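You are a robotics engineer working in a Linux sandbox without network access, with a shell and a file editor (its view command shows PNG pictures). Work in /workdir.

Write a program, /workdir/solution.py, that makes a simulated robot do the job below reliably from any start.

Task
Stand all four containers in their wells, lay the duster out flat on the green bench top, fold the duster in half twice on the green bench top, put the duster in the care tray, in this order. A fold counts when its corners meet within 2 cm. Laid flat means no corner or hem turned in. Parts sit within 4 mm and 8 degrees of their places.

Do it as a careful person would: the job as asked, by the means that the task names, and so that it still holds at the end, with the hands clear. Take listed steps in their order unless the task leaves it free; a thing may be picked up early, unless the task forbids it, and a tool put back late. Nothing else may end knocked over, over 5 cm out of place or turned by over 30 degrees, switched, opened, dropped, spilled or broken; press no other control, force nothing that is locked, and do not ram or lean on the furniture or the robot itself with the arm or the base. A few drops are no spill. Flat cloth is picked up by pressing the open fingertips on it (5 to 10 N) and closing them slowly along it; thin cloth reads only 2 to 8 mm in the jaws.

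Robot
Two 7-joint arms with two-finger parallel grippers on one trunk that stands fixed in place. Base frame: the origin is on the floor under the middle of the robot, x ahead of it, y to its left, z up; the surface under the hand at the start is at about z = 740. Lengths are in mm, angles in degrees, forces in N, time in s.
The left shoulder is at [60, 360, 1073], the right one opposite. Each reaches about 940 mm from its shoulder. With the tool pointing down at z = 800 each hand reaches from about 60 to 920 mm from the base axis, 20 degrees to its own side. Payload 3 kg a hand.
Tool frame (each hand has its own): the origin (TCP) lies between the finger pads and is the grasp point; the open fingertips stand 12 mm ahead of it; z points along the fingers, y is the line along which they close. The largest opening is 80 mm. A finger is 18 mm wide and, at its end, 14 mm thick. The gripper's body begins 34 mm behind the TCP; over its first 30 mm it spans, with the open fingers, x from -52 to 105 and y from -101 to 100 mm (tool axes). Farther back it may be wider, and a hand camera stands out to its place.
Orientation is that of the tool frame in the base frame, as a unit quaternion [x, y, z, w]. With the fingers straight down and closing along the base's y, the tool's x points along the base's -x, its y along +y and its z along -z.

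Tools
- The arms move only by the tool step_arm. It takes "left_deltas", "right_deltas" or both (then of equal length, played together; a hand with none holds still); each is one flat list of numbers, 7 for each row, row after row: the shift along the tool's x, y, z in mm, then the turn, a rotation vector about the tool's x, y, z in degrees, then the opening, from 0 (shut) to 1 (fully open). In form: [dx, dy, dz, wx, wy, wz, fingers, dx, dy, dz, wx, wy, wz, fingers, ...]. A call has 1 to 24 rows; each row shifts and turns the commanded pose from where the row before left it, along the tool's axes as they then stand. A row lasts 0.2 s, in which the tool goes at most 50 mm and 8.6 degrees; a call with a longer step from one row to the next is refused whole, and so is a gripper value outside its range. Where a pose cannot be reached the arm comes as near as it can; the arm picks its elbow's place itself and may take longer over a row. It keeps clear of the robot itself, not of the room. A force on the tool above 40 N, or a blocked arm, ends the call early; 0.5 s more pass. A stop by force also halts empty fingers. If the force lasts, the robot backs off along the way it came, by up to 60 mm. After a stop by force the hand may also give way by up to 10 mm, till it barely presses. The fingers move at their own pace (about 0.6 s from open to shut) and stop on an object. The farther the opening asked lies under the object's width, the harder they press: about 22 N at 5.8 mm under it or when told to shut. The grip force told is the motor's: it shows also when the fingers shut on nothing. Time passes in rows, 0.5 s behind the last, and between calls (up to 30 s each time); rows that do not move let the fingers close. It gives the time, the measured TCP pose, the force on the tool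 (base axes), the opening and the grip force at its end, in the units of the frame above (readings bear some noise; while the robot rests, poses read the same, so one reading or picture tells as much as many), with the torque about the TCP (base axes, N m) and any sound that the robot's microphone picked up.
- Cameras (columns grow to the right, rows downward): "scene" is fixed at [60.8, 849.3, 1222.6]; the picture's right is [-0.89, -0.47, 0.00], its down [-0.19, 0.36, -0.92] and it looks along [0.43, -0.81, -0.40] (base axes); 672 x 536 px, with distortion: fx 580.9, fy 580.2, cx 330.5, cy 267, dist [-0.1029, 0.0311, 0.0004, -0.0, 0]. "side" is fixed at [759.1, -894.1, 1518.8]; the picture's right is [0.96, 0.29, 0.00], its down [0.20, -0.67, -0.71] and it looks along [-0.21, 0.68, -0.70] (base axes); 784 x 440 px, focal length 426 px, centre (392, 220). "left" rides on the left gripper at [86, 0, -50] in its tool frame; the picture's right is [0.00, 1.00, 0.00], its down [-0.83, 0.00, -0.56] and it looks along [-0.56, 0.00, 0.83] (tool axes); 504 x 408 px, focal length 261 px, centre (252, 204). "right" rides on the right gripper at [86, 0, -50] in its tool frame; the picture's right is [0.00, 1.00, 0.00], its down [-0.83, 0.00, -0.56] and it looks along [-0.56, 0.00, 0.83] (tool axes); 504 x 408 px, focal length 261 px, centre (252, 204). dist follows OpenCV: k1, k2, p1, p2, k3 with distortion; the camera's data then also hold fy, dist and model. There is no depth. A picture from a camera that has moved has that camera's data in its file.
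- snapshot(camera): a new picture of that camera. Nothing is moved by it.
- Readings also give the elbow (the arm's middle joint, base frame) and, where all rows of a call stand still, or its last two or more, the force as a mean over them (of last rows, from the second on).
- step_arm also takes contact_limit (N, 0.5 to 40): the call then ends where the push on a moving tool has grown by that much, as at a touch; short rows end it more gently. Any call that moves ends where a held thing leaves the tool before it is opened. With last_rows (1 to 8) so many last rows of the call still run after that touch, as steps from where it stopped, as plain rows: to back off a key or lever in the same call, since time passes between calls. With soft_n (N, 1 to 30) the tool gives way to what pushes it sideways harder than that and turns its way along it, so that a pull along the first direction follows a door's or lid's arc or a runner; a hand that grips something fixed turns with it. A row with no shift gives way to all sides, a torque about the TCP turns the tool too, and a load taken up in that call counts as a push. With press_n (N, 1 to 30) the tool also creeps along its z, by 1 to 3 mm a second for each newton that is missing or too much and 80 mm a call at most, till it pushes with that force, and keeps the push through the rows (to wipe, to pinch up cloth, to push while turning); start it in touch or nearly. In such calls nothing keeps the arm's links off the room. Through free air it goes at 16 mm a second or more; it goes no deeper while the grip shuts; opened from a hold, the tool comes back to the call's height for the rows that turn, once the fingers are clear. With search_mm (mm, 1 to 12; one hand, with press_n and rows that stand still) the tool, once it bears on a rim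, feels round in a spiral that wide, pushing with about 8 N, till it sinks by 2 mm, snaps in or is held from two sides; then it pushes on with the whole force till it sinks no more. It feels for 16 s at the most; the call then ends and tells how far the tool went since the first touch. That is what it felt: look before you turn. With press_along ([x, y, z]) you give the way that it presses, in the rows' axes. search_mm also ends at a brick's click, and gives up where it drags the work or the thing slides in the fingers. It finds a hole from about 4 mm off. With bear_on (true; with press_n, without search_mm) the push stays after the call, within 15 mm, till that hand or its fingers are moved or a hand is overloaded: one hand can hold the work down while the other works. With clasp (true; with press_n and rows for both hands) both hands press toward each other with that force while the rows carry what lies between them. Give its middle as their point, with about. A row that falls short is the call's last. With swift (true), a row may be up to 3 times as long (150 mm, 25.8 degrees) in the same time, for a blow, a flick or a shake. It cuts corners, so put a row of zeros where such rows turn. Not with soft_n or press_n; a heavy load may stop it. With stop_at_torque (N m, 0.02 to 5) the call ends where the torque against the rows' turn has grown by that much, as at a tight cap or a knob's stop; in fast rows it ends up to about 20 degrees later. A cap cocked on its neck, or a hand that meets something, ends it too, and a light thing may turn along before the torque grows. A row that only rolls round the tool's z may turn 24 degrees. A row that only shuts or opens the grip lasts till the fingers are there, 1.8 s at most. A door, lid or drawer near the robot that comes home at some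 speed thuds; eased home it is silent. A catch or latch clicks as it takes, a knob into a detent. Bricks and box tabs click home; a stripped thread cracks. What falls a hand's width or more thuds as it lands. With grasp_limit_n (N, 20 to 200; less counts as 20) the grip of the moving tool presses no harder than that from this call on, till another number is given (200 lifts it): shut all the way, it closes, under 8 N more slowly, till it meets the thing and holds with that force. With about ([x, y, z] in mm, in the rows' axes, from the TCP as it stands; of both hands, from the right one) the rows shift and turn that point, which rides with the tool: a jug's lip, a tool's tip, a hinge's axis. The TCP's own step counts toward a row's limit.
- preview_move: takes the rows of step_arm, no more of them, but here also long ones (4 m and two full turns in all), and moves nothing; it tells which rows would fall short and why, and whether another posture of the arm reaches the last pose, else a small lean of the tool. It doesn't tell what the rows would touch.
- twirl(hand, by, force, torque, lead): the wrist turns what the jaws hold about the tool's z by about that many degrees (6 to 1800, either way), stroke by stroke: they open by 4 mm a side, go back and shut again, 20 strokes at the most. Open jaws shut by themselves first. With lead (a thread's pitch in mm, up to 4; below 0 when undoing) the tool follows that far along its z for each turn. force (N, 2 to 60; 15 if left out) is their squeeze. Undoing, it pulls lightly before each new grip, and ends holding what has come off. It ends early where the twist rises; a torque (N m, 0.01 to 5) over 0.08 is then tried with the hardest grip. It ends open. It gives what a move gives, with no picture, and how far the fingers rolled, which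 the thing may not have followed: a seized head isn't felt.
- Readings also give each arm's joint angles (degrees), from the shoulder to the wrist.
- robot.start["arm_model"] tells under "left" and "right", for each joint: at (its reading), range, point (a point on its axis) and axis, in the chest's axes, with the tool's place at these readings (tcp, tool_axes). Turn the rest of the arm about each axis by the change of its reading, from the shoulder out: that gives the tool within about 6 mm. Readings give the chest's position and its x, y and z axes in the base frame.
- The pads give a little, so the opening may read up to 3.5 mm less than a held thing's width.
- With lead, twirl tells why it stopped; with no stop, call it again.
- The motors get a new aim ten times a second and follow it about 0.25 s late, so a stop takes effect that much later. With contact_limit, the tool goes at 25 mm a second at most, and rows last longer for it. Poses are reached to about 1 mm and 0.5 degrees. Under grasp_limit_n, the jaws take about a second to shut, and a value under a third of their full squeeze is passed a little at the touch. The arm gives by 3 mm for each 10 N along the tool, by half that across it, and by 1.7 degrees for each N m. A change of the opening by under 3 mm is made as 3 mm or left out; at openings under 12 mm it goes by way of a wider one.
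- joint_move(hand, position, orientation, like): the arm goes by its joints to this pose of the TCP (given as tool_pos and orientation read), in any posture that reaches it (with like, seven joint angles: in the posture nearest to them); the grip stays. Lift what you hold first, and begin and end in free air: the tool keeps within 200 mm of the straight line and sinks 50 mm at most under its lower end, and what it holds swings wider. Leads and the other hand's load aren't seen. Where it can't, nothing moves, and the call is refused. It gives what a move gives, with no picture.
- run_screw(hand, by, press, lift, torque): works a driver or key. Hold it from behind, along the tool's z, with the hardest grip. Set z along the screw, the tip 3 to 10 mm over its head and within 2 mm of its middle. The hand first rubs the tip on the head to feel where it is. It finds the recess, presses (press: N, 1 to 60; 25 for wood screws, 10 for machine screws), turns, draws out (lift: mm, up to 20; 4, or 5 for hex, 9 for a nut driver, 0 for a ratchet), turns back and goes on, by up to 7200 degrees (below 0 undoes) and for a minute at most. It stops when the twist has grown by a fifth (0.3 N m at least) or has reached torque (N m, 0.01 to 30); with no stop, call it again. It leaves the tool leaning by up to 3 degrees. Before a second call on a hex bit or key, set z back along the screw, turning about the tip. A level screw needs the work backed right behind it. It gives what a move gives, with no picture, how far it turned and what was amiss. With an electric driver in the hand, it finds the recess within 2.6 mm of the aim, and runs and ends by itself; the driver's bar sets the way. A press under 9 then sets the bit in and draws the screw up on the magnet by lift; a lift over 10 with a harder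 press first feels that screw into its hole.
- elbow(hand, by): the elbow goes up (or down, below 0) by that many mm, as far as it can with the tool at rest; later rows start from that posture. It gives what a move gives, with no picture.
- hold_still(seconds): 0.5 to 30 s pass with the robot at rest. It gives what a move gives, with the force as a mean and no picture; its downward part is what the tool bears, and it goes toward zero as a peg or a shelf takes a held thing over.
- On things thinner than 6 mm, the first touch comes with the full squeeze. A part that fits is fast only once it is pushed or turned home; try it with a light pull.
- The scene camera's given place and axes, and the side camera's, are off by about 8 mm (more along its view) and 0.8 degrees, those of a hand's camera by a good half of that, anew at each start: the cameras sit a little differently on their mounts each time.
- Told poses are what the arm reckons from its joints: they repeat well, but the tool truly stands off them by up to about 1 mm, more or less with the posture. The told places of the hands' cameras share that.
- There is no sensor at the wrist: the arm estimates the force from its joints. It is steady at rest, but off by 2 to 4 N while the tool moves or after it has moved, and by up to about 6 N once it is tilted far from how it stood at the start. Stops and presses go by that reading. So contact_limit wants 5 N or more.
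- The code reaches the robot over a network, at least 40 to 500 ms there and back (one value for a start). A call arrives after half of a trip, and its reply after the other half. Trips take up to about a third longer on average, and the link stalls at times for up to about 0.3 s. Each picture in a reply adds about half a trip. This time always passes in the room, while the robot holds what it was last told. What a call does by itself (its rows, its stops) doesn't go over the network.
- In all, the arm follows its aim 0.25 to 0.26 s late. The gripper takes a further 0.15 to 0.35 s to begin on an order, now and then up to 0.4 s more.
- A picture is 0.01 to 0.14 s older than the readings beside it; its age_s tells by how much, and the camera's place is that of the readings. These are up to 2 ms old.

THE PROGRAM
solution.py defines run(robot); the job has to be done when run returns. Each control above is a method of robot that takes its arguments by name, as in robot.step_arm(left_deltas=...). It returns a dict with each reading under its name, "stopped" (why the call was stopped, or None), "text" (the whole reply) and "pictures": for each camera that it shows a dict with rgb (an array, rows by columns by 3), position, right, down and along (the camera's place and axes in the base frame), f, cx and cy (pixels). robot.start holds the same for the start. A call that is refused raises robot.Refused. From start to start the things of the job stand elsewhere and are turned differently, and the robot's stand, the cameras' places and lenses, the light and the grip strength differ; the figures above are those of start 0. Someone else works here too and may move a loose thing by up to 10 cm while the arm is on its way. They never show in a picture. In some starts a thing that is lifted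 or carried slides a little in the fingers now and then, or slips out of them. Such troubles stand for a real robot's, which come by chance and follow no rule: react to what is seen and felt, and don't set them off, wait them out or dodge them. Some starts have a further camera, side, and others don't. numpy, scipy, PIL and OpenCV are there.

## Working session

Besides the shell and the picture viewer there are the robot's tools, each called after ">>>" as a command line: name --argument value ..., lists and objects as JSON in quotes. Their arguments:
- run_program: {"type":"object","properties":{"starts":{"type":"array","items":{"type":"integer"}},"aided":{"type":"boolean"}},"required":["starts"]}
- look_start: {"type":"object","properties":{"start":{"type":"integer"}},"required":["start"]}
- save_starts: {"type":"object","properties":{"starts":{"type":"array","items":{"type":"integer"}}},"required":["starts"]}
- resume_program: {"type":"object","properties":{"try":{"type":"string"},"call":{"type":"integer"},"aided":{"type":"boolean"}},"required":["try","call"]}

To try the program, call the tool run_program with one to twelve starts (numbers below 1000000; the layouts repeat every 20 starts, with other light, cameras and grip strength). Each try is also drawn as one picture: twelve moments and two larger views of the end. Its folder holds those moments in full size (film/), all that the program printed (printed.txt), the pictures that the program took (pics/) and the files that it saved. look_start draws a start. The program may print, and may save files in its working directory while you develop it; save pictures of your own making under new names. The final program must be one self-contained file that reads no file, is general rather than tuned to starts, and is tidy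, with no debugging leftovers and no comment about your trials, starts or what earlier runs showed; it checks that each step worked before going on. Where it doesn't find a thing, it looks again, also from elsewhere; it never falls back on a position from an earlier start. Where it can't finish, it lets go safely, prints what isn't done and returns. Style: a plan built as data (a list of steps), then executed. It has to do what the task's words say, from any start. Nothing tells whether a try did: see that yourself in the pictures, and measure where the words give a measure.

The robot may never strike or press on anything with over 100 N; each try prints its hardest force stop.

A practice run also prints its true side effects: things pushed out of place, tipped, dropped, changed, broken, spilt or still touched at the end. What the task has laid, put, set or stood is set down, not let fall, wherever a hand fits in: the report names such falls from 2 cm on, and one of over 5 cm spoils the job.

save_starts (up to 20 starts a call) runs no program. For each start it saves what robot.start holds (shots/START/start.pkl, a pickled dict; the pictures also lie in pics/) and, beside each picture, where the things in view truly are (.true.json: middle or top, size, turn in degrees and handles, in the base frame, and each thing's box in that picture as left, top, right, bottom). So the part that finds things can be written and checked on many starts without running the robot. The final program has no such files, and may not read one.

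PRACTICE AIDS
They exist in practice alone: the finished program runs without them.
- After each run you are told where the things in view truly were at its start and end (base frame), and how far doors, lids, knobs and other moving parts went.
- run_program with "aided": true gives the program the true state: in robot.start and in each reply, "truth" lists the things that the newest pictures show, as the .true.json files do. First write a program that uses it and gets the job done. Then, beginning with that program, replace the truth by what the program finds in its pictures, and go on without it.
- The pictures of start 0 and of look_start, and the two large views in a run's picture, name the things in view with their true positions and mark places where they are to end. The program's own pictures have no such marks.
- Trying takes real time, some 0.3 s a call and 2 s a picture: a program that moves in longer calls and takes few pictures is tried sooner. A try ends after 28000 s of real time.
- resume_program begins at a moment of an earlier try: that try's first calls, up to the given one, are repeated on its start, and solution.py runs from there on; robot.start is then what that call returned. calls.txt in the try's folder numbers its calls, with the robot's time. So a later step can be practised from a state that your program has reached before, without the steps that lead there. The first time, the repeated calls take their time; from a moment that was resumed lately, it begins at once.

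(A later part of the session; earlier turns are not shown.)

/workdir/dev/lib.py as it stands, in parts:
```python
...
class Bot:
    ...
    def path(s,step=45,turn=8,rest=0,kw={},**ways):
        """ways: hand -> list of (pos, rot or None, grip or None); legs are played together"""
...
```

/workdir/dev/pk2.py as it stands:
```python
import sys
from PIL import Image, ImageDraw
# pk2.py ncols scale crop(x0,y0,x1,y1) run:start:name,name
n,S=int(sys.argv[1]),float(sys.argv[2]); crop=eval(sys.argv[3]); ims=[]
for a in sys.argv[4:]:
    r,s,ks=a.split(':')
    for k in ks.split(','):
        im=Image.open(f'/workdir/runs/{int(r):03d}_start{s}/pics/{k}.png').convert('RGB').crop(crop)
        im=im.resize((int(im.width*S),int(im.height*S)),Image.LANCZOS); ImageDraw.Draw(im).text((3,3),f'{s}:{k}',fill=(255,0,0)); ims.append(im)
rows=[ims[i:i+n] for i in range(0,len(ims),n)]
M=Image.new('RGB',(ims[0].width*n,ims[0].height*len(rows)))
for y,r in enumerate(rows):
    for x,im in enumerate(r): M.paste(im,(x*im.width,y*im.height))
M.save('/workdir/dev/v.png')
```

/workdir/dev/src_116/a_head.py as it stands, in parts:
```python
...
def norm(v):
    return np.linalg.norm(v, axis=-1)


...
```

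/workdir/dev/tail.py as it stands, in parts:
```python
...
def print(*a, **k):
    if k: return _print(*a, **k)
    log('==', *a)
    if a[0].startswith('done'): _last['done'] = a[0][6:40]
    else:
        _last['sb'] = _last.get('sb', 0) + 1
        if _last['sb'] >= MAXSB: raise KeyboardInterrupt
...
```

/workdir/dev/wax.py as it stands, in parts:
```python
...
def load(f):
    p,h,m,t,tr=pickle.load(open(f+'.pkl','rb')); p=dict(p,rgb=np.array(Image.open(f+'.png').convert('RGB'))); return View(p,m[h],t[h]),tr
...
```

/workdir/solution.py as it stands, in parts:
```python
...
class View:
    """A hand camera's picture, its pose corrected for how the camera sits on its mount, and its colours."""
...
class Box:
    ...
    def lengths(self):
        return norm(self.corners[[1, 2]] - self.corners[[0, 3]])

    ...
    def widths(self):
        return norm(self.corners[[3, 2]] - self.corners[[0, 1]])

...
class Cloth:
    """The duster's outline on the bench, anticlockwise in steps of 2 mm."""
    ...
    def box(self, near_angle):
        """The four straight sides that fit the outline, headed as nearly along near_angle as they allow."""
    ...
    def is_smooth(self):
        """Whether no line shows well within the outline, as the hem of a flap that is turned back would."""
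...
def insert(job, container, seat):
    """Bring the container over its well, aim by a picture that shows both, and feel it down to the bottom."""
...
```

```bash
cd /workdir; cat > dev/f7.py <<'E'
import sys,glob,json,numpy as np
sys.path.insert(0,'/workdir')
from PIL import Image
import solution as S
np.set_printoptions(precision=1,suppress=True,linewidth=200)
for d in sorted(glob.glob(f'/workdir/runs/{sys.argv[1]}_start*')):
    fs=sorted(glob.glob(d+'/pics/*_*.png'),key=lambda f:int(f.split('/')[-1].split('_')[0]))[40:]
    print(d[-3:])
    for f in fs:
        p=json.load(open(f[:-4]+'.json'))
        if p['position'][2]<1100 or p['along'][2]>-0.8 or p['position'][1]<-200: continue
        p['rgb']=np.array(Image.open(f).convert('RGB'))
        v=S.View(p,np.zeros(6))
        try: c=S.Cloth(v,742)
        except Exception as e: continue
        if not c.whole or c.area>58000 or c.area<42000: continue
        b=c.box(0)
        if b.lengths.mean()<b.widths.mean(): b=c.box(90)
        if b.lengths.min()<280 or b.widths.max()>200 or b.stray>20: continue
        print('  ',f.split('/')[-1][:-4],'mid',b.middle,'ang %.0f'%b.angle,'L',b.lengths,'W',b.widths,'stray %.1f'%b.stray,b.blunt,c.is_smooth())
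E
time python dev/f7.py 116; grep -n -i "stop" runs/116_start20[5689]/calls.txt | head -20
```

```text
200
   412_right mid [544.   17.5] ang 88 L [311.8 323.1] W [153.6 155.7] stray 8.2 [ 6.   1.1  4.8 12.8] True
   417_right mid [544.3  17.5] ang 88 L [311.6 323.1] W [153.5 155.7] stray 8.2 [ 5.7  0.9  4.3 12.7] True
   433_right mid [661.5  21.5] ang 91 L [308.8 322.9] W [151.7 157. ] stray 15.4 [ 6.1  0.4  6.5 16.9] True
   449_right mid [672.4  17.6] ang 92 L [308.8 314.9] W [112.9 166. ] stray 14.9 [ 9.4  7.6  6.6 11.8] False
   1047_right mid [542.3  26.8] ang 89 L [302.1 319.9] W [155.9 154.6] stray 4.0 [2.3 0.9 7.1 5.8] True
   1052_right mid [542.3  26.9] ang 89 L [302.3 319.7] W [155.8 154.6] stray 3.9 [2.1 1.2 7.1 6.5] True
   1067_right mid [681.2  40. ] ang 87 L [305.8 305.2] W [161.2 133.3] stray 14.5 [ 7.6 12.7 15.   2.4] False
   1167_right mid [543.1  26.3] ang 90 L [307.1 312.8] W [154.6 156.1] stray 3.3 [1.  0.8 4.  3.7] True
   1169_right mid [543.7  26.6] ang 89 L [307.2 312.9] W [154.2 156.3] stray 3.3 [1.  0.5 4.1 3.5] True
   1178_right mid [530.  -3.] ang -0 L [307.8 310.3] W [153.3 156. ] stray 2.8 [1.6 1.3 3.3 2.9] True
201
   512_right mid [600.    4.1] ang 90 L [311.3 312.2] W [156.8 156.6] stray 3.3 [0.5 1.7 5.7 4.5] True
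   514_right mid [600.    4.1] ang 90 L [311.1 312.5] W [156.9 156.6] stray 3.2 [0.7 2.  5.7 4.3] True
   523_right mid [588.8  -0.1] ang 1 L [312.4 310. ] W [155.1 156.7] stray 3.0 [1.6 2.  6.3 3.9] True
202
   334_right mid [587.1   1. ] ang 90 L [313.4 316.7] W [156.9 158.7] stray 2.5 [1.  0.7 4.7 3.9] True
   336_right mid [586.9   0.5] ang 90 L [312.8 316.3] W [156.9 158.3] stray 2.4 [0.9 0.1 4.6 4.2] True
   344_right mid [575.5  -2.1] ang 1 L [315.4 314.5] W [156.1 157.5] stray 2.3 [0.6 1.2 4.  3.2] True
203
   269_right mid [503.6  31.7] ang 90 L [316.9 320.3] W [159.9 158.2] stray 2.0 [0.9 1.  2.6 3.1] True
   271_right mid [503.8  31.7] ang 90 L [317.2 320.4] W [160.  158.3] stray 1.8 [0.7 0.7 2.7 3.1] True
   280_right mid [491.8   2.7] ang 1 L [317.8 320.2] W [159.4 158.5] stray 2.0 [0.7 1.  2.5 3.6] True
204
   313_right mid [549.7  25. ] ang 90 L [316.  318.4] W [157.7 158. ] stray 2.8 [0.6 0.6 4.  4.3] True
   315_right mid [549.7  25.3] ang 90 L [315.6 318.4] W [157.6 157.8] stray 2.6 [0.2 0.6 3.7 4.3] True
   323_right mid [536.5  -4.4] ang 0 L [316.3 319. ] W [155.8 158.5] stray 2.9 [2.  0.9 3.7 3.6] True
205
   579_right mid [499.3  -0.8] ang 90 L [317.3 321.6] W [159.5 160.3] stray 2.7 [0.5 1.4 4.2 3.5] True
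   581_right mid [499.1  -0.9] ang 90 L [317.2 321.6] W [159.5 160.4] stray 2.6 [0.8 1.7 3.7 3.4] True
   589_right mid [486.9  -3. ] ang -0 L [320.1 318.8] W [158.6 159. ] stray 2.4 [2.4 1.5 3.1 2.4] True
206
   396_right mid [442.6  34.8] ang 90 L [318.8 322.5] W [159.6 160.5] stray 2.5 [1.1 0.9 3.2 4. ] True
   398_right mid [442.3  34.4] ang 90 L [318.6 322.3] W [159.5 160.3] stray 2.6 [0.9 0.8 3.3 4.5] True
   409_right mid [429.5   3. ] ang 1 L [319.8 322.3] W [159.4 159.5] stray 3.1 [1.9 0.8 3.2 4.5] True
207
   338_right mid [552.   31.8] ang 89 L [309.3 314. ] W [156.  156.5] stray 2.9 [1.  0.6 4.4 4.4] True
   340_right mid [552.2  31.9] ang 89 L [309.2 313.9] W [156.3 156.4] stray 3.3 [1.1 1.  4.9 4.5] True
   349_right mid [541.8   1.9] ang 0 L [310.9 314.3] W [154.9 157.1] stray 3.1 [0.9 1.  4.3 4.9] True
208
   653_right mid [591.6  32. ] ang 90 L [323.7 326.1] W [163.6 160.8] stray 2.4 [1.2 1.6 4.  2.8] True
   655_right mid [591.3  32.3] ang 90 L [323.3 325.6] W [163.1 160.7] stray 2.3 [1.2 1.6 3.9 2.4] True
   663_right mid [579.4   1.3] ang 0 L [325.2 324.9] W [162.7 161.2] stray 2.2 [1.5 1.4 4.4 3.1] True
209
   427_right mid [500.8   2.9] ang 90 L [314.1 316.8] W [159.3 158.4] stray 3.6 [0.8 1.1 4.4 3.7] True
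   429_right mid [500.7   2.8] ang 90 L [314.  316.5] W [159.3 158.2] stray 3.7 [0.9 0.9 4.6 3.7] True
   438_right mid [488.3   1.3] ang -0 L [316.3 315. ] W [158.5 158.2] stray 2.9 [1.3 1.4 4.  3. ] True
210
   373_right mid [639.4  40.4] ang 91 L [312.2 318.5] W [156.9 157.4] stray 3.4 [0.8 1.1 6.1 3.9] True
   375_right mid [639.5  40.6] ang 91 L [312.2 318.7] W [156.9 157.5] stray 3.4 [0.2 0.8 6.3 4.2] True
   384_right mid [627.7   7.4] ang 1 L [312.3 315.9] W [158.  156.6] stray 3.5 [1.4 1.2 6.2 3.8] True
211
   336_right mid [399.4   2.4] ang 90 L [313.4 320.4] W [158.6 158.3] stray 2.9 [1.3 2.6 3.9 4.8] True
   338_right mid [399.6   2.1] ang 90 L [313.6 320.3] W [158.7 158.3] stray 3.0 [1.1 2.6 3.7 5.1] True
   349_right mid [389.5   0.5] ang 0 L [317.7 318.7] W [157.5 158.6] stray 3.6 [2.9 2.9 3.4 2.3] True
real	0m12.575s
user	0m11.690s
sys	0m0.811s
```

```bash
cd /workdir; cat src/g_containers.py
```

```text
# ---------------------------------------------------------------- standing the containers in their wells

@dataclass
class Grasp:
    hand: str
    pose: Pose
    width: float
    landing: Rotation       # the hand's attitude, but for its yaw, when it sets the container down
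    stands: bool            # whether the container will stand then
    merit: float

    @property
    def upright(self):
        return self.stands and self.landing.apply(-UP)[2] > 0.999


def at_ease(hand, pose):
    """Whether the arm gets there without stretching, folding up or twisting its wrist to the stop."""
    wrist = pose.place - pose.attitude.apply([0, 0, WRIST])
    return (WRIST_FOLDED < stretch(hand, pose) < WRIST_REACH - 10 and wrist[0] > 200 and SIDE[hand] * wrist[1] > -290
            and abs(yaw_of(hand, pose.attitude) - YAW_MIDDLE[hand]) < 140)


def merit(job, hand, pose, obstacles):
    """How good a pose is to come down to from above; -inf if it will not do."""
    if not (at_ease(hand, pose) and at_ease(hand, pose.shifted(UP * HOVER))):
        return -np.inf
    room = min(job.clearance(pose.shifted(UP * height), obstacles) for height in (0, 30, 60))
    return min(room, 20) - abs(yaw_of(hand, pose.attitude) - YAW_MIDDLE[hand] / 2) / 40 if room > 4 else -np.inf


def standing_grips(container, seen):
    """(pose, width, landing attitude, stands then, bonus) for a container that stands."""
    width = 2 * container.slice(container.grip_height - FINGERTIP, container.height).radius
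    for pitch, yaw in product((0, 12, 21, 29), range(0, 360, 15)):
        yield Pose(seen.foot + seen.axis * container.grip_height, attitude(yaw, pitch), width + 24), width, attitude(0, pitch), True, -pitch


def upended_grips(container, seen):
    """The same for one that stands on its top; they lay it on its side."""
    width, (pitch, along, _) = 2 * container.radius, container.lying_grip
    for yaw in range(0, 360, 15):
        pose = Pose(seen.foot + seen.axis * (container.height - along), attitude(yaw, pitch + 90), width + 24)
        yield pose, width, attitude(0, pitch), False, 0


def lying_grips(container, seen):
    """The same for one that lies: a grip that will stand it up, and others that can only move it."""
    width, level, yaw = 2 * container.radius, seen.middle(container)[2] - container.radius, heading(seen.axis)
    pitch, along, height = container.lying_grip
    if abs(seen.axis[2]) < 0.12:
        yield Pose(at(seen.foot + seen.axis * along, level + height), attitude(yaw, pitch), width + 24), width, attitude(0, pitch + 90), True, 40
    fingertips = list(product((-9, 9), (-width / 2 - 22, width / 2 + 22), [FINGERTIP]))
    holds = ((10, 6), (18, 0), (30, 0), (42, 0), (min(container.height, 60) - 10, 6))
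    for half, pitch, roll, (along, shallow) in product((0, 180), (-26, -14, 0, 9, 18), (-16, -8, 0, 8, 16), holds):
        landing = attitude(0, pitch) * turn("x", roll)
        back = max(2.5 - container.radius - landing.apply(fingertips)[:, 2].min(), shallow) / landing.apply(-UP)[2]
        rotation = turn("z", yaw + half) * landing
        if back < 9:
            pose = Pose(seen.foot + seen.axis * along - rotation.apply(UP * back), rotation, width + 16)
            yield pose, width, landing, False, -np.hypot(pitch, roll) - abs(along - 30) / 3 - shallow
    middle = at(seen.middle(container), level + max(container.radius, 15))
    for quarter, pitch in product((90, -90) * (container.height < FULL_OPENING - 16), (0, 12, 22)):
        pose = Pose(middle + UP * pitch / 8, attitude(yaw + quarter, pitch), container.height + 16)
        yield pose, container.height, attitude(0, pitch), False, -30 - pitch


def grasps(job, container, scene):
    """The ways to take hold of a container that keep clear of everything else, the best first."""
    seen = scene[container]
    obstacles = job.obstacles(item for item in scene.items() if item[0] != container)
    body = surface(container, seen.foot, seen.axis)
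    grips = standing_grips if seen.stands else lying_grips if seen.lies else upended_grips
    found = [Grasp(hand, pose, *rest, bonus + merit(job, hand, pose, obstacles) + 12 * (hand == "right") + job.chance.uniform(0, 1))
             for pose, *rest, bonus in grips(container, seen)
             if rest[-1] or job.clearance(pose, body) > 2 for hand in HANDS]
    return sorted((grasp for grasp in found if grasp.merit > -np.inf), key=lambda grasp: -grasp.merit)


def sightings(job, view, container, floor):
    """What may be the container in this picture, leaving out the ones that are in their wells."""
    return [seen for seen in guesses(view, container, floor)
            if seen.match > 0.4 and all(norm(job.well(other) - seen.foot[:2]) > 24 for other in job.stowed)]


def sight(job, view, container):
    """The container in this picture, on the bench or in the tray's bed; None if it does not show."""
    for floor in (BENCH_Z, TRAY_FLOOR):
        seen = max(sightings(job, view, container, floor), key=lambda seen: seen.match, default=None)
        if seen is None or job.tray.distance(seen.foot) > 0:
            break
    return seen


def inspect(job, container, seen):
    """Look closely, from two places, at a container that lies or is hard to make out."""
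    middle = seen.middle(container)[:2]
    hand = "left" if middle[1] > 40 else "right"
    job.park(OTHER[hand])
    views = [job.look(hand, middle + [0, aside], 245) for aside in (-65, 65)]
    floors = (BENCH_Z, TRAY_FLOOR, TRAY_TOP) if job.tray.distance(middle) < 40 else (BENCH_Z,)
    return settle_on(views, container, [seen, *(other for view, floor in product(views, floors) for other in sightings(job, view, container, floor))])


def see_containers(job, wanted):
    """Where the containers that are still out stand or lie, and the pictures that this took."""
    missing = [container for container in CONTAINERS if container not in job.stowed]
    scene, views = {}, []
    middle, edge = job.middle_y(200), job.end - 200
    for hand, inward, y in (("left", 250, edge), ("left", 100, edge), ("right", 250, middle), ("left", 420, edge),
                            ("right", 200, job.tray.middle[1]), ("right", 420, middle), ("right", 80, middle)):
        job.park(OTHER[hand])
        views.append(job.look(hand, [job.front + inward, y], 440))
        for container in missing:
            seen = sight(job, views[-1], container)
            if seen and (container not in scene or seen.match > scene[container].match):
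                scene[container] = seen
        sure = [container for container in scene if scene[container].match > 0.65]
        if wanted in sure and (len(sure) == len(missing) or len(views) > 2):
            break
    if wanted in scene and (job.retrying or scene[wanted].match < 0.8 or not scene[wanted].stands):
        scene[wanted] = inspect(job, wanted, scene[wanted])
    job.scene = {container: seen for container, seen in scene.items() if seen.match > 0.5}
    if wanted not in job.scene:
        raise Setback(f"the {wanted.name} is not in sight")
    return job.scene, views


def can_stand_up(job, container, seen, obstacles):
    """Whether a hand can right the container that lies so, even if it should lie a little askew."""
    poses = [next(lying_grips(container, replace(seen, axis=turn("z", skew).apply(seen.axis))))[0] for skew in (-12, 12)]
    return any(all(merit(job, hand, pose, obstacles) > 4 for pose in poses) for hand in HANDS)


def set_down_pose(job, grasp, container, scene, views):
    """A hand pose that leaves the container on a free piece of bench, handy for the right hand."""
    seen, hand = scene[container], grasp.hand
    others = [item for item in scene.items() if item[0] != container]
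    obstacles = job.obstacles(others)
    foot_in_hand, axis_in_hand = grasp.pose.attitude.inv().apply([seen.foot - grasp.pose.place, seen.axis])
    spots = np.array(list(product(np.arange(job.front + 70, job.wall - 130, 20), np.arange(-200, job.end - 70, 20))))
    ring = np.array([radius * towards(angle) for radius in (0, 20, 38, 55) for angle in range(0, 360, 30)])
    free = np.zeros(len(spots))
    for view in views:
        pixels = view.project(at(spots[:, None] + ring, BENCH_Z))
        free = np.maximum(free, ((view.sample(view.masks["bench"], pixels) > 0.5) & view.shows(pixels)).mean(1))
    gap = np.min([job.tray.distance(spots)] + [norm(spots - other.foot[:2]) for _, other in others], 0)
    remote = np.maximum(norm(spots - SHOULDER["right"][:2]) - 680, 0)
    worth = 600 * free + np.minimum(gap, 140) - remote - norm(spots - [job.front + 170, 50]) / 10
    for spot in spots[np.argsort(-worth)][:min(250, np.sum((free > 0.95) & (gap > 50)))]:
        poses = []
        for yaw in range(0, 360, 15):
            rotation = turn("z", yaw) * grasp.landing
            axis, fingers = rotation.apply([axis_in_hand, UP])
            foot = at(spot, BENCH_Z) if grasp.stands else at(spot, BENCH_Z + container.radius) - axis * 30
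            outward = fingers[2] < -0.94 or unit(fingers[:2]) @ unit(spot - SHOULDER[hand][:2]) > 0.5
            if outward and (grasp.stands or can_stand_up(job, container, Sighting(at(foot, BENCH_Z + container.radius), unit(at(axis, 0)), 1), obstacles)):
                poses.append(Pose(foot - rotation.apply(foot_in_hand), rotation, grasp.pose.opening))
        merits = [merit(job, hand, pose, obstacles) for pose in poses]
        if max(merits, default=-np.inf) > -np.inf:
            return poses[np.argmax(merits)]
    return None


def shift(job, container, options, scene, views):
    """Move the container to a free piece of bench, standing it up if the grip allows."""
    for grasp in options[:6]:
        pose = set_down_pose(job, grasp, container, scene, views)
        if pose:
            pick_up(job, grasp, container, scene[container])
            set_down(job, grasp.hand, container, pose)
            return
    raise Setback(f"there is no free place for the {container.name}")


def pick_up(job, grasp, container, seen):
    """Look again from just above, take hold and lift.

    Gives the pose in which the hand closed, and where the camera saw the container's foot then, in tool axes.
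    """
    hand = grasp.hand
    job.park(OTHER[hand])
    job.travel({hand: grasp.pose.shifted(UP * HOVER)}, rest=1)
    close = find_again(job.picture(hand), container, seen)
    if close.match < max(seen.match - 0.25, 0.45) or norm(close.foot - seen.foot) > 20 or close.axis @ seen.axis < 0.95:
        raise Setback(f"the {container.name} is not where it was")
    swing = turn("z", heading(close.axis) - heading(seen.axis) if seen.lies else 0)
    pose = Pose(close.foot + swing.apply(grasp.pose.place - seen.foot), swing * grasp.pose.attitude, grasp.pose.opening)
    job.go(hand, pose.shifted(UP * 65), step=30)
    if job.touch(hand, pose.place - job.place(hand), 9) and norm(job.place(hand) - pose.place) > 5:
        raise Setback(f"something is in the way of the {container.name}")
    job.go(hand, Pose(opening=0), rest=1)
    if abs(job.width(hand) - grasp.width) > 4:
        job.go(hand, Pose(opening=pose.opening), rest=2)
        raise Setback(f"the fingers missed the {container.name}")
    foot, closed = close.foot, job.pose(hand)
    if close.stands:
        xy, _ = fit_container(job.picture(hand), container, lambda xy: (at(xy, foot[2]), UP), foot[:2], [2, 2], FOOT)
        foot = at(xy if norm(xy - closed.place[:2]) < 5 else closed.place, foot[2])
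    job.go(hand, Pose(at(pose.place, CARRY_Z + container.grip_height)), step=25)
    return pose, closed.attitude.inv().apply(foot - closed.place)


def let_off(job, hand, opening, height, press=0):
    """Open the fingers, turn them a little in case the container clings to a pad, and rise to this height.

    A container that does cling is prised off by pressing it down so many mm while the fingers open.
    """
    pressing = [job.pose(hand).shifted(-UP * press * share) for share in (1 / 3, 2 / 3, 1, 1, 1)]
    job.play({hand: pressing * bool(press) + [replace(pressing[-1], opening=opening)] * 5})
    pose = job.pose(hand)
    job.go(hand, Pose(pose.place - UP, turn("z", 12) * pose.attitude), pose, rest=1, slack=np.inf)
    job.go(hand, Pose(at(pose.place, height)), step=30, rest=1)


def clings(view, container):
    return view.masks[container.colour][FINGER_ROW + 20:, 130:-130].mean() > 0.03


def set_down(job, hand, container, pose):
    job.travel({hand: replace(pose.shifted(UP * HOVER), opening=0)}, job.place(hand)[2])
    for press, lift in ((0, HOVER), (8, 45), (8, 45), (9, 45), (10, 45)):
        job.go(hand, Pose(pose.place + UP * 25), step=30, rest=1)
        job.touch(hand, -UP * 29)
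        let_off(job, hand, pose.opening, pose.place[2] + lift, press)
        if clings(job.picture(hand), container):
            job.go(hand, Pose(opening=0), rest=2)
        if not job.holds(hand):
            return
    raise Setback(f"the {container.name} clings to the fingers")


def held_foot(job, view, container, seat):
    """Where the foot of the container in the right hand is; it may have slid since it sat at seat."""
    hand = job.pose("right")
    foot, axis = hand.place + hand.attitude.apply(seat), hand.attitude.apply(-UP)
    slid, match = fit_container(view, container, lambda slid: (foot - axis * slid[0], axis), [0], [8], FOOT)
    if match < 0.5:
        raise Setback(f"the {container.name} does not sit right in the fingers")
    return foot - axis * slid[0]


def insert(job, container, seat):
    """Bring the container over its well, aim by a picture that shows both, and feel it down to the bottom."""
    for _ in range(3):
        above = Pose(at(job.well(container), CARRY_Z + container.grip_height), attitude(job.tray.angle + 90), 0)
        job.travel({"right": above}, above.place[2], rest=1)
        view = job.picture("right")
        if job.track_tray(view) < 10:
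            break
    for height in (30, 12, 12):
        offset = at(job.well(container), TRAY_TOP + height) - held_foot(job, view, container, seat)
        aim = Pose(job.place("right") + offset, above.attitude)
        job.go("right", aim, step=25, rest=2)
        if norm(offset[:2]) < 5 and height < 30:
            break
        view = job.picture("right")
        job.track_tray(view)
    bottom = aim.place[2] - height - (TRAY_TOP - TRAY_FLOOR)
    met = job.touch("right", at(aim.place, bottom - 6) - job.place("right"))
    if job.place("right")[2] > bottom + 6:
        job.play({"right": [job.pose("right")] * 6}, press_n=8, search_mm=5)
        if job.place("right")[2] < bottom + 16:
            job.play({"right": [job.pose("right")] * 8}, press_n=8, soft_n=3)
    if not met or job.place("right")[2] > bottom + 6 or not job.holds("right"):
        job.go("right", Pose(at(job.place("right"), above.place[2])), step=25)
        raise Setback(f"the {container.name} did not go into its well")
    let_off(job, "right", job.width("right") + 17, above.place[2])
    view = job.picture("right")
    if clings(view, container):
        job.go("right", Pose(opening=0), rest=2)
        raise Setback(f"the {container.name} clings to the fingers")
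    if not stands_in_well(job, view, container):
        raise Setback(f"the {container.name} is not seen in its well")


def stands_in_well(job, view, container):
    showing = container.slice(TRAY_TOP - TRAY_FLOOR, container.height)
    xy, match = fit_colours(view, showing, lambda xy: (at(xy, TRAY_FLOOR + job.tray.lift), UP), job.well(container), [6, 6])
    return match > 0.55 and norm(xy - job.well(container)) < 7


def uncover(job, container):
    """Draw the duster away from a container that has fallen onto it or rolled under it."""
    cloth = job.see_duster()
    xy = job.scene[container].middle(container)[:2] if container in job.scene else job.chance.choice(cloth.outline)
    if cloth.depth(xy[None])[0] < 1 and norm(cloth.outline - xy).min() > container.height / 2:
        return
    away = np.array([np.sign(cloth.middle[0] - xy[0]), 0])
    for distance, angle, hand in product((55, 75, 95), (0, 40, -40, 80, -80), HANDS):
        ridge = towards(heading(away) + angle)
        for spot in cloth.pinches(xy + ridge * distance, ridge, 10):
            if can_pinch(job, {hand: spot}, job.scene.items()):
                job.park(OTHER[hand])
                pinch(job, {hand: spot})
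                goal = np.clip(spot[0] + away * 120, (job.front + 70, -np.inf), (job.wall - 120, np.inf))
                job.go(hand, Pose(at(spot[0], BENCH_Z + 90)), Pose(at(goal, BENCH_Z + 90)), Pose(at(goal, BENCH_Z + 45)), step=15)
                release(job, [hand])
                return


def draw_clear(job, container, scene):
    """Set the fingertips astride a container that lies too near something to be gripped, and draw it into the open."""
    seen = scene[container]
    middle, obstacles = seen.middle(container), job.obstacles(item for item in scene.items() if item[0] != container)
    above = middle + UP * (container.radius + FINGERTIP + 8)
    options = [(hand, Pose(above, attitude(heading(seen.axis) + half, pitch), 1.2 * container.radius))
               for hand, half, pitch in product(HANDS, (0, 180), (0, 10, -10))]
    hand, pose = max(options, key=lambda option: merit(job, *option, obstacles))
    if not seen.lies or merit(job, hand, pose, obstacles) == -np.inf:
        raise Setback(f"there is no room to take the {container.name}")
    way = max((at(towards(angle), 0) for angle in range(0, 360, 20)), key=lambda way: norm(obstacles - middle - way * 15).min())
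    job.park(OTHER[hand])
    job.travel({hand: pose}, rest=1)
    job.touch(hand, -UP * 20)
    job.play(job.tracks({hand: [Pose(job.place(hand) + way * 40)]}, 6, 2), press_n=6)
    job.rise([hand], HOVER, 15)


def stow(job, container):
    """Stand one container in its well; first right it, bring it near or make room round it, as needed."""
    for _ in range(6):
        scene, views = see_containers(job, container)
        distances = {other: norm(seen.foot - scene[container].foot) for other, seen in scene.items()}
        nearest = sorted((other for other in scene if distances[other] < 200), key=distances.get)
        taken, options = next(((other, options) for other in nearest if (options := grasps(job, other, scene))), (None, None))
        if taken is None:
            draw_clear(job, container, scene)
            continue
        direct = [grasp for grasp in options if grasp.hand == "right" and grasp.upright]
        if taken == container and direct:
            break
        shift(job, taken, options, scene, views)
    else:
        raise Setback(f"the {container.name} could not be brought within reach")

    origin, seat = pick_up(job, direct[0], container, scene[container])
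    for tries_left in (2, 1, 0):
        try:
            insert(job, container, seat)
            break
        except Setback:
            if not job.holds("right"):
                raise
            if not tries_left:
                set_down(job, "right", container, origin)
                raise
    job.stowed.append(container)
```

```bash
cd /workdir; cat > dev/f8.py <<'E'
import re,sys,glob,numpy as np
np.set_printoptions(precision=0,suppress=True,linewidth=200)
for r in sys.argv[1:]:
  for d in sorted(glob.glob(f'/workdir/runs/{r}_start*'),key=lambda d:int(d.split('start')[-1])):
    try: t=open(d+'/log.txt').read()
    except FileNotFoundError: continue
    strip=None; out=[]
    for m in re.finditer(r'cloth (\d+) (see_strip|see_packet|fold_again) .* ang ([-\d.]+) .* T (\(.*\)) sides',t):
        C=np.array([[int(v) for v in c.split(',')] for c in re.findall(r'\((.*?)\)',m[4])])
        if m[2]=='see_strip': strip=C; out=[]
        elif m[2]=='see_packet' and strip is not None:
            o=np.argsort(strip[:,0]); near,far=o[:2],o[2:]
            near=near[np.argsort(strip[near,2])]; far=far[np.argsort(strip[far,2])]
            Bn=near[0]; An=near[1]; Af=[k for k in far if (k-An)%2][0]; Bf=[k for k in far if k!=Af][0]
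            P=C[[Bn,An,Af]]-C[Bf]
            tray=C[0,1]<-250
            if tray: u=-P[:,0]; v=-P[:,1]
            elif not out or out[-1][0]=='F' and abs(C[0,0]-last[0,0])<5: u=P[:,0]; v=P[:,1]
            else: u=P[:,1]; v=-P[:,0]
            tag='T' if tray else 'F' if (not out or out[-1][0]=='F' and abs(C[0,0]-last[0,0])<5) else 'S'
            last=C
            s=f"{tag}{u}{v}z{P[0,2]} s{np.linalg.norm(C[:,None]-C,axis=-1).max():.0f}"
            if not out or out[-1]!=s: out.append(s)
    if out: print(d[14:].replace('_start',':'),' | '.join(out))
E
python dev/f8.py 108 107 106 105 104 103 102 101; diff dev/src_101/h_duster.py src/h_duster.py
```

```text
108:92 F[-5  6 -3][-1 -2  1]z4 s11 | S[-5  6 -3][-1 -1  1]z4 s11 | S[-6  5 -4][-1 -1  0]z5 s11 | T[-2  6 -2][2 1 2]z4 s8
108:93 F[ 4 10  0][1 1 0]z5 s10 | S[ 3 10  0][1 1 1]z5 s10 | T[4 9 0][2 3 0]z5 s10
108:94 F[-4  1 -2][-3 -3  0]z10 s11 | S[-4  3 -2][-2 -3  1]z7 s8 | T[-1  5 -1][-2 -4  0]z5 s7
108:95 F[ 0  4 -1][-6 -2  0]z5 s8 | S[ 0  4 -1][-5 -1  0]z5 s7 | T[3 8 0][-2 -2  0]z5 s9
108:96 F[6 9 2][1 3 1]z5 s10 | S[6 9 1][0 3 1]z5 s10 | T[ 9 13  4][10 10  4]z5 s17
108:97 F[ 7 12  3][-2  0 -1]z5 s12 | S[ 6 11  3][-1  0 -1]z7 s11 | T[ 9 14  5][3 3 1]z7 s14
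108:99 F[2 7 1][-1  2  1]z6 s8 | S[1 6 1][0 3 2]z8 s8 | T[ 4 10  2][5 4 2]z5 s11
108:120 F[-3  8 -3][-8 -5  1]z5 s13 | S[-5  6 -3][-4 -6  2]z5 s12 | S[-3  8 -3][-3 -4  2]z8 s13 | T[0 8 0][-2 -2  2]z5 s9
108:128 F[ 2  7 -5][-1  1  0]z4 s12 | S[ 1  6 -5][-2  0  0]z6 s11 | T[ 4  8 -5][1 1 2]z4 s13
108:129 F[ 5 10 -2][0 0 1]z4 s12 | S[ 6 10 -1][0 1 2]z4 s11 | T[10 13  1][0 0 0]z5 s13
107:91 F[-9  4 -1][-1  1  1]z6 s13
106:91 F[-8  6  1][1 1 0]z7 s15
105:91 F[-12   3   1][-1  0  0]z5 s15 | S[-13   2   1][-1  1  1]z7 s16 | T[-9  4  3][3 5 3]z5 s13
104:91 F[-15   1   0][0 1 0]z5 s16
102:91 F[-13   0   0][-1  1  0]z6 s14 | S[-13  -1   0][-1  2  0]z7 s15 | T[-10   1   2][0 5 2]z12 s16
292c292
< def see_strip(job):
---
> def see_strip(job, leeway=0):
295c295
<         if box.measures(CLOTH_SIDE + 1, CLOTH_SIDE / 2 + 1, 7.5) and box.is_neat(9, 9) and cloth.is_smooth():
---
>         if box.measures(CLOTH_SIDE + 0.5, CLOTH_SIDE / 2 + 1, 6 + leeway) and box.is_neat(9, 9 + leeway) and cloth.is_smooth():
303c303
<     if not (box.measures(CLOTH_SIDE / 2 + 2, CLOTH_SIDE / 2 + 2, 13) and box.is_neat(5, 9.5) and cloth.is_smooth()):
---
>     if not (box.measures(CLOTH_SIDE / 2 + 2, CLOTH_SIDE / 2 + 2, 13) and box.is_neat(5, 11) and cloth.is_smooth()):
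329c329
<     """Take the hems that overhang the bench's edge, with one finger under them; hands: hand -> (y, upright attitude)."""
---
>     """Take hems that overhang the bench's edge, with one finger under them; hands: hand -> (spot at the edge, upright attitude)."""
333,334c333,335
<         lower_fingertip = np.array([job.front + inward, hands[hand][0], BENCH_Z + height])
<         return Pose(lower_fingertip + tilt.apply([width / 2, 0, FINGERTIP]), tilt * hands[hand][1], opening)
---
>         spot, rotation = hands[hand]
>         lower_fingertip = at(spot + [inward, 0], BENCH_Z + height)
>         return Pose(lower_fingertip + tilt.apply([width / 2, 0, FINGERTIP]), tilt * rotation, opening)
337,338c338,346
<         y, rotation = hands[hand]
<         return Pose(np.array([job.front + inward, y + SIDE[hand] * aside, BENCH_Z + height]), turn("y", -angle) * rotation, FULL_OPENING)
---
>         spot, rotation = hands[hand]
>         return Pose(at(spot + [inward, SIDE[hand] * aside], BENCH_Z + height), turn("y", -angle) * rotation, FULL_OPENING)
> 
>     def narrow(goal):
>         """Close the fingers while the lower one stays put; they lag two rows behind their orders."""
>         width = min(job.width(hand) for hand in hands)
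>         rows = np.arange(max(width - goal, 10) // 3.2 + 4)
>         closing = list(zip(np.interp(rows, (1, rows[-2]), (width, max(goal, 3))), np.interp(rows, (-1, rows[-4]), (width, goal))))
>         return job.play({hand: [pose(hand, -3, tip_height, *widths) for widths in closing] for hand in hands})
345,350c353,357
<     job.move({hand: [pose(hand, -17, -19), pose(hand, -3, 2), pose(hand, 1, tip_height)] for hand in hands}, step=6, rest=1)
<     for _ in range(3):
<         width, rows = min(job.width(hand) for hand in hands), np.arange(11)
<         closing = list(zip(np.interp(rows, (1, 9), (width, 3)), np.interp(rows, (-1, 7), (width, 0))))
<         if not job.play({hand: [pose(hand, 1, tip_height, *widths) for widths in closing] for hand in hands}):
<             break
---
>     job.move({hand: [pose(hand, -17, -19), pose(hand, -3, 2), pose(hand, -3, tip_height)] for hand in hands}, step=6, rest=1)
>     for goal in (14, 0):                    # in one go, the upper finger would push the top layer along
>         for _ in range(3):
>             if not narrow(goal):
>                 break
357c364
<         box, y = see_strip(job), job.middle_y(190)
---
>         box, y = see_strip(job, leeway=4), job.middle_y(190)       # what overhangs may droop
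369c376
<     near_right, far_right, far_left, near_left = line_up_strip(job).corners
---
>     near_right, *_, near_left = line_up_strip(job).corners
375c382,384
<     scoop(job, {hand: (y + SIDE[hand] * span / 2, attitude(-90 * SIDE[hand], 8)) for hand in HANDS}, 7)
---
>     ends = {"left": near_left[0], "right": near_right[0]}
>     scoop(job, {hand: (np.array([min(ends[hand] + SCOOP_DEPTH, job.front + 2), y + SIDE[hand] * span / 2]), attitude(-90 * SIDE[hand], 8))
>                 for hand in HANDS}, 7)
387d395
<     drawn_in = {"left": far_left[0] - corners["left"][0], "right": far_right[0] - corners["right"][0]}
390d397
<         """The more cloth a hand drew in between its fingers, the shorter it stops."""
392c399
<         return {hand: replace(pose, opening=opening).shifted([np.clip(10 - drawn_in[hand], -14, 7) * 0.75, 0, 0]) for hand, pose in poses.items()}
---
>         return {hand: replace(pose, opening=opening) for hand, pose in poses.items()}
394,396c401,403
<     move_abreast(job, [before_hem(64, 75), before_hem(42, 48), before_hem(34, 30)], step=15, rest=1)
<     move_abreast(job, [before_hem(34, 30, 16)], rest=2)
<     move_abreast(job, [before_hem(14, 30, 44), before_hem(-11, 32, 44), before_hem(-15, 60, 44)], step=9)      # strokes the hem over
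---
>     move_abreast(job, [before_hem(62, 75), before_hem(40, 48), before_hem(32, 30)], step=15, rest=1)
>     move_abreast(job, [before_hem(32, 30, 16)], rest=2)
>     move_abreast(job, [before_hem(12, 30, 44), before_hem(-13, 32, 44), before_hem(-17, 60, 44)], step=9)      # strokes the hem over
446c453
<         scoop(job, {"right": (y, attitude(90))}, 10)
---
>         scoop(job, {"right": (np.array([job.front + 2, y]), attitude(90))}, 10)
```

View /workdir/runs/116_start209/film.png

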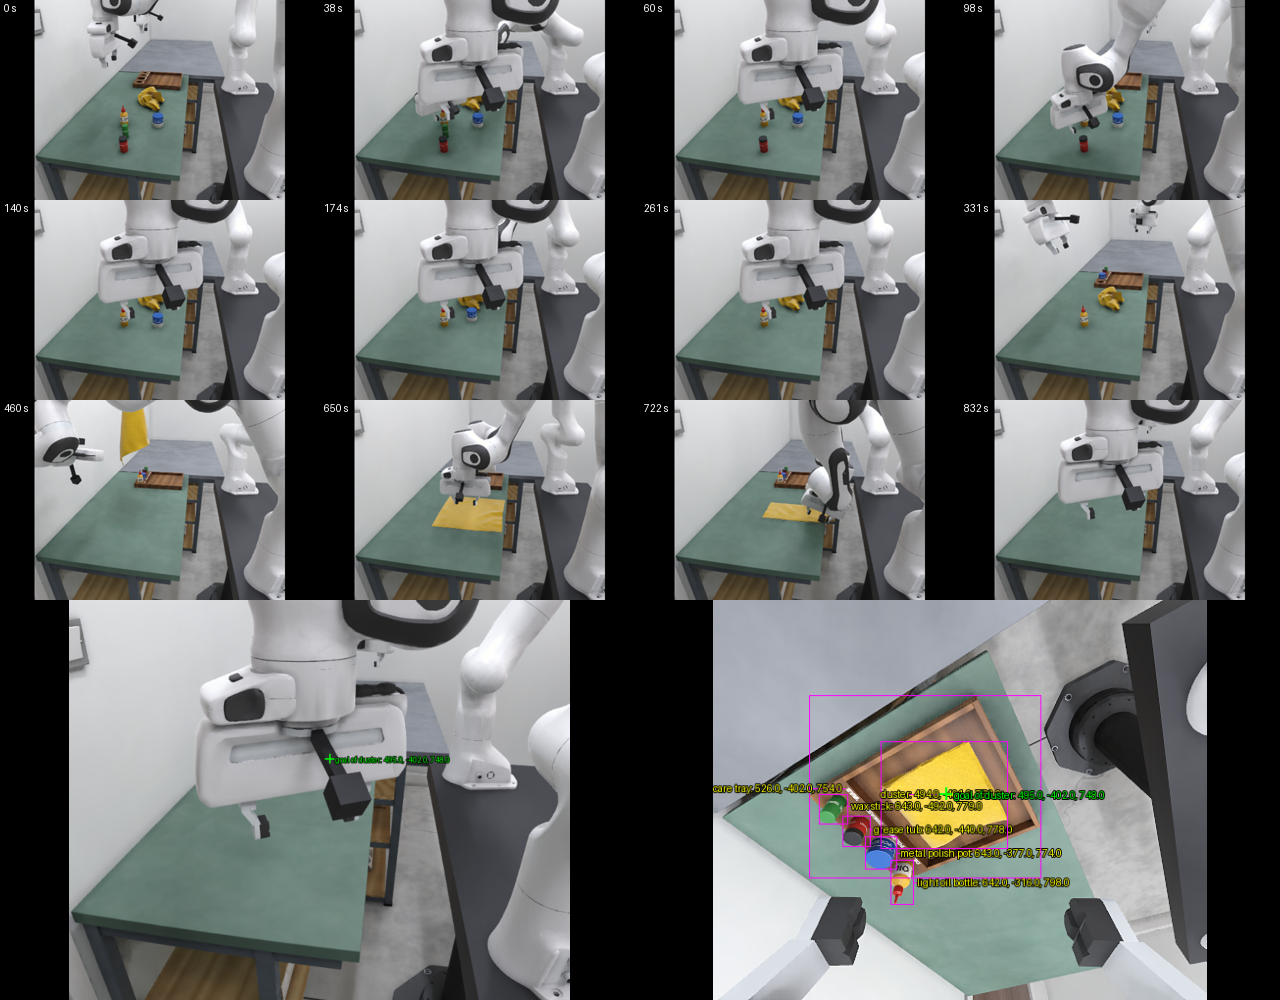

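```bash
cd /workdir; ls runs/116_start209/pics/*.png | xargs -n1 basename | sed -n 38,85p | tr '\n' ' '; cat src/e_arms.py
```

```text
107_right.png 109_right.png 114_right.png 117_right.png 120_right.png 127_right.png 132_left.png 135_right.png 140_right.png 147_left.png 149_left.png 152_left.png 155_right.png 160_right.png 167_right.png 170_left.png 174_right.png 176_right.png 178_right.png 182_right.png 186_right.png 188_right.png 197_right.png 203_left.png 205_left.png 208_right.png 211_left.png 215_right.png 217_right.png 219_right.png 221_right.png 226_right.png 229_right.png 231_right.png 237_right.png 241_left.png 243_left.png 245_left.png 248_right.png 252_right.png 256_right.png 258_right.png 264_right.png 269_right.png 278_right.png 280_right.png 282_right.png 291_left.png 
# ---------------------------------------------------------------- moving the arms

@dataclass
class Pose:
    """Where a hand is to go; what is left out stays as it is."""
    place: np.ndarray = None
    attitude: Rotation = None
    opening: float = None

    def shifted(self, shift):
        return Pose(self.place + shift, self.attitude, self.opening)


def stretch(hand, pose):
    """How far the wrist is from the shoulder."""
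    return norm(pose.place - pose.attitude.apply([0, 0, WRIST]) - SHOULDER[hand])


def leaning(hand, pose):
    """The pose with the fingers leant away from the shoulder as far as it takes to reach it."""
    axis = at(-across(unit((pose.place - SHOULDER[hand])[:2])), 0)
    for angle in range(0, 32, 2):
        leant = Pose(pose.place, Rotation.from_rotvec(axis * angle, degrees=True) * pose.attitude, pose.opening)
        if stretch(hand, leant) < WRIST_REACH:
            break
    return leant


def yaw_of(hand, rotation):
    return wrap(heading(rotation.apply([0, 1, 0])) - 90, YAW_MIDDLE[hand])


def between(hand, start, end, share):
    """A pose part of the way; the hand turns the way round that its wrist allows."""
    yaws = [yaw_of(hand, pose.attitude) for pose in (start, end)]
    first, last = (turn("z", -yaw) * pose.attitude for yaw, pose in zip(yaws, (start, end)))
    lean = first * Rotation.from_rotvec((first.inv() * last).as_rotvec() * share)
    return Pose(start.place + (end.place - start.place) * share, turn("z", np.interp(share, (0, 1), yaws)) * lean, end.opening)


class Arms:
    def __init__(self, robot):
        self.robot = robot
        self.reading = dict(robot.start)
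        self.opening = {hand: FULL_OPENING for hand in HANDS}
        self.wall = np.inf

    def pose(self, hand):
        return Pose(np.array(self.reading[hand + "_tool_pos"], float),
                    Rotation.from_quat(self.reading[hand + "_orientation"]), self.opening[hand])

    def place(self, hand):
        return self.pose(hand).place

    def width(self, hand):
        return self.reading[hand + "_grip_width"]

    def holds(self, hand):
        return self.opening[hand] == 0 and self.width(hand) > 0.6

    def call(self, tool, **arguments):
        reply = getattr(self.robot, tool)(**arguments)
        self.reading.update(reply)
        return reply

    def play(self, tracks, **options):
        """Run whole poses, one for each row and hand; gives the reason if the robot stopped early."""
        rows = {}
        for hand, track in tracks.items():
            rows[hand] = [[*a.attitude.inv().apply(b.place - a.place),
                           *(a.attitude.inv() * b.attitude).as_rotvec(degrees=True), b.opening / FULL_OPENING]
                          for a, b in zip([self.pose(hand)] + track, track)]
        for first in range(0, len(track), 24):
            deltas = {hand + "_deltas": np.ravel(rows[hand][first:first + 24]).tolist() for hand in rows}
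            stopped = self.call("step_arm", **deltas, **options)["stopped"]
            self.opening.update({hand: tracks[hand][:first + 24][-1].opening for hand in tracks})
            if stopped:
                return stopped
        return None

    def off_wall(self, pose):
        """The pose drawn back as far as it takes to clear the wall, and higher up what is mounted on it."""
        room = np.interp(pose.place[2], (TRAVEL_Z, TRAVEL_Z + 150), (4, 30))
        return pose.shifted([min(self.wall - room - pose.place[0] - pose.attitude.apply(HULL)[:, 0].max(), 0), 0, 0])

    def tracks(self, ways, step, rest):
        """Cut the hands' ways into rows; the ways' legs are run together."""
        tracks = {hand: [self.pose(hand)] for hand in ways}
        for leg in zip(*ways.values()):
            ends, rows = {}, 0
            for hand, wish in zip(ways, leg):
                start = tracks[hand][-1]
                ends[hand] = Pose(*(old if new is None else new for old, new in zip(vars(start).values(), vars(wish).values())))
                tenth = between(hand, start, ends[hand], 0.1)
                rows = max(rows, norm(ends[hand].place - start.place) / step, ends[hand].opening != start.opening,
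                           np.degrees((start.attitude.inv() * tenth.attitude).magnitude()) * 10 / 7.8)
            shares = np.linspace(0, 1, int(np.ceil(rows - 1e-6)) + 1)[1:]
            for hand in ways:
                start = tracks[hand][-1]
                tracks[hand] += [self.off_wall(between(hand, start, ends[hand], share)) for share in shares]
        return {hand: (track[1:] or track) + track[-1:] * rest for hand, track in tracks.items()}

    def move(self, ways, step=45, rest=0, slack=8):
        """Move along the ways, hand -> poses, by so many mm a row, and make sure that the hands got there."""
        for _ in range(2):
            tracks = self.tracks(ways, step, rest)
            stopped = self.play(tracks)
            if stopped:
                raise Setback(stopped)
            short = [hand for hand in ways if norm(self.place(hand) - tracks[hand][-1].place) > slack]
            if not short:
                return
            ways = {hand: track[-1:] for hand, track in tracks.items()}
        raise Setback(f"the {short[0]} hand fell short of {ways[short[0]][0].place.round()}")

    def go(self, hand, *poses, **options):
        self.move({hand: poses}, **options)

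    def rise(self, hands, by, step=30):
        self.move({hand: [Pose(self.place(hand) + UP * by)] for hand in hands}, step, slack=np.inf)

    def arch(self, hand, goal, height=TRAVEL_Z):
        """A way up clear of everything on the bench, across with room to turn, and down to the goal."""
        def raised(place, room=-np.inf):
            return np.array([min(place[0], self.wall - room), place[1], max(place[2], height)])

        return [Pose(raised(self.place(hand))), Pose(raised(self.place(hand), 160)),
                replace(goal, place=raised(goal.place, 160)), Pose(raised(goal.place)), goal]

    def travel(self, goals, height=TRAVEL_Z, rest=0):
        for hand in goals:
            if self.opening[hand] > 0 and self.is_awkward(hand, 0, 45):
                self.park(hand)
        self.move({hand: self.arch(hand, goal, height) for hand, goal in goals.items()}, rest=rest)

    def is_awkward(self, hand, roll, slack):
        """Whether the wrist is bent backward or the upper arm rolled so far that the elbow gets into the other arm's way."""
        joints = self.reading[hand + "_joint angles"]
        return abs(joints[2] - roll) > slack or joints[5] < 0

    def park(self, hand):
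        """Take the empty hand aside, and give its arm a plain posture again."""
        goal = Pose(np.array([400.0, SIDE[hand] * 520, 1060]), attitude(-SIDE[hand] * 60), FULL_OPENING)
        if norm(self.place(hand) - goal.place) > 20:
            self.move({hand: self.arch(hand, goal)}, slack=np.inf)
        if self.is_awkward(hand, PARKED_JOINTS[2], 18) and not self.change_posture(hand, goal, PARKED_JOINTS):
            self.call("elbow", hand=hand, by=200)

    def change_posture(self, hand, goal, joints):
        """Go to the goal through free air, in the posture nearest to these joint angles; tells whether that can be done."""
        try:
            self.call("joint_move", hand=hand, position=goal.place.tolist(), orientation=goal.attitude.as_quat().tolist(), like=list(joints))
        except self.robot.Refused:
            return False
        return True

    def touch(self, hand, shift, force=6):
        """Move by shift at most, gently, and tell whether the hand met something."""
        return bool(self.play(self.tracks({hand: [Pose(self.place(hand) + shift)]}, 5, 0), contact_limit=force))

    def shut_pressing(self, hands, force):
        """Press the open fingertips on what is under them and shut them slowly along it."""
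        for _ in range(3):
            openings = {hand: np.interp(range(16), (7, 13), (min(self.opening[hand], self.width(hand)), 0)) for hand in hands}
            tracks = {hand: [replace(self.pose(hand), opening=opening) for opening in openings[hand]] for hand in hands}
            if not self.play(tracks, press_n=force):
                return
            self.opening.update({hand: self.width(hand) for hand in hands})
```

```bash
cd /workdir; python dev/pk2.py 4 0.75 "(0,0,504,408)" 116:209:160_right,167_right,176_right,178_right,182_right,186_right,188_right,197_right,215_right,217_right,219_right,221_right,226_right,229_right,231_right,237_right; sed -n 135,215p runs/116_start209/calls.txt | awk '{printf "%s:%s:%s ", $1,$2,substr($4,1,4)}'
```

```text
135:203.4:step 136:206.5:step 137:210.6:step 138:210.6:snap 139:214.6:step 140:217.3:step 141:217.4:snap 142:220.1:step 143:223.4:step 144:223.5:snap 145:224.9:step 146:224.9:snap 147:227.3:step 148:227.3:snap 149:228.3:step 150:231.5:step 151:233.3:step 152:233.4:snap 153:235.0:step 154:237.7:step 155:237.7:snap 156:239.4:step 157:239.4:snap 158:240.7:step 159:242.0:step 160:260.8:step 161:262.9:step 162:265.5:step 163:267.0:step 164:268.6:step 165:268.6:snap 166:270.2:step 167:272.4:step 168:274.2:join 169:277.0:step 170:277.0:snap 171:278.9:step 172:278.9:snap 173:281.4:step 174:285.0:step 175:285.1:snap 176:288.8:step 177:291.5:step 178:291.6:snap 179:294.1:step 180:296.8:step 181:296.8:snap 182:298.8:step 183:298.8:snap 184:300.9:step 185:301.0:snap 186:305.0:step 187:305.1:snap 188:306.1:step 189:309.5:step 190:311.5:step 191:311.6:snap 192:313.3:step 193:315.1:step 194:315.1:snap 195:316.9:step 196:316.9:snap 197:318.1:step 198:320.4:step 199:322.3:step 200:323.9:step 201:325.6:step 202:325.6:snap 203:327.9:step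 204:330.8:step 205:330.8:snap 206:332.8:step 207:332.9:snap 208:334.3:step 209:334.3:snap 210:338.1:step 211:342.1:step 212:342.1:snap 213:343.2:step 214:346.5:step 215:347.9:step 
```

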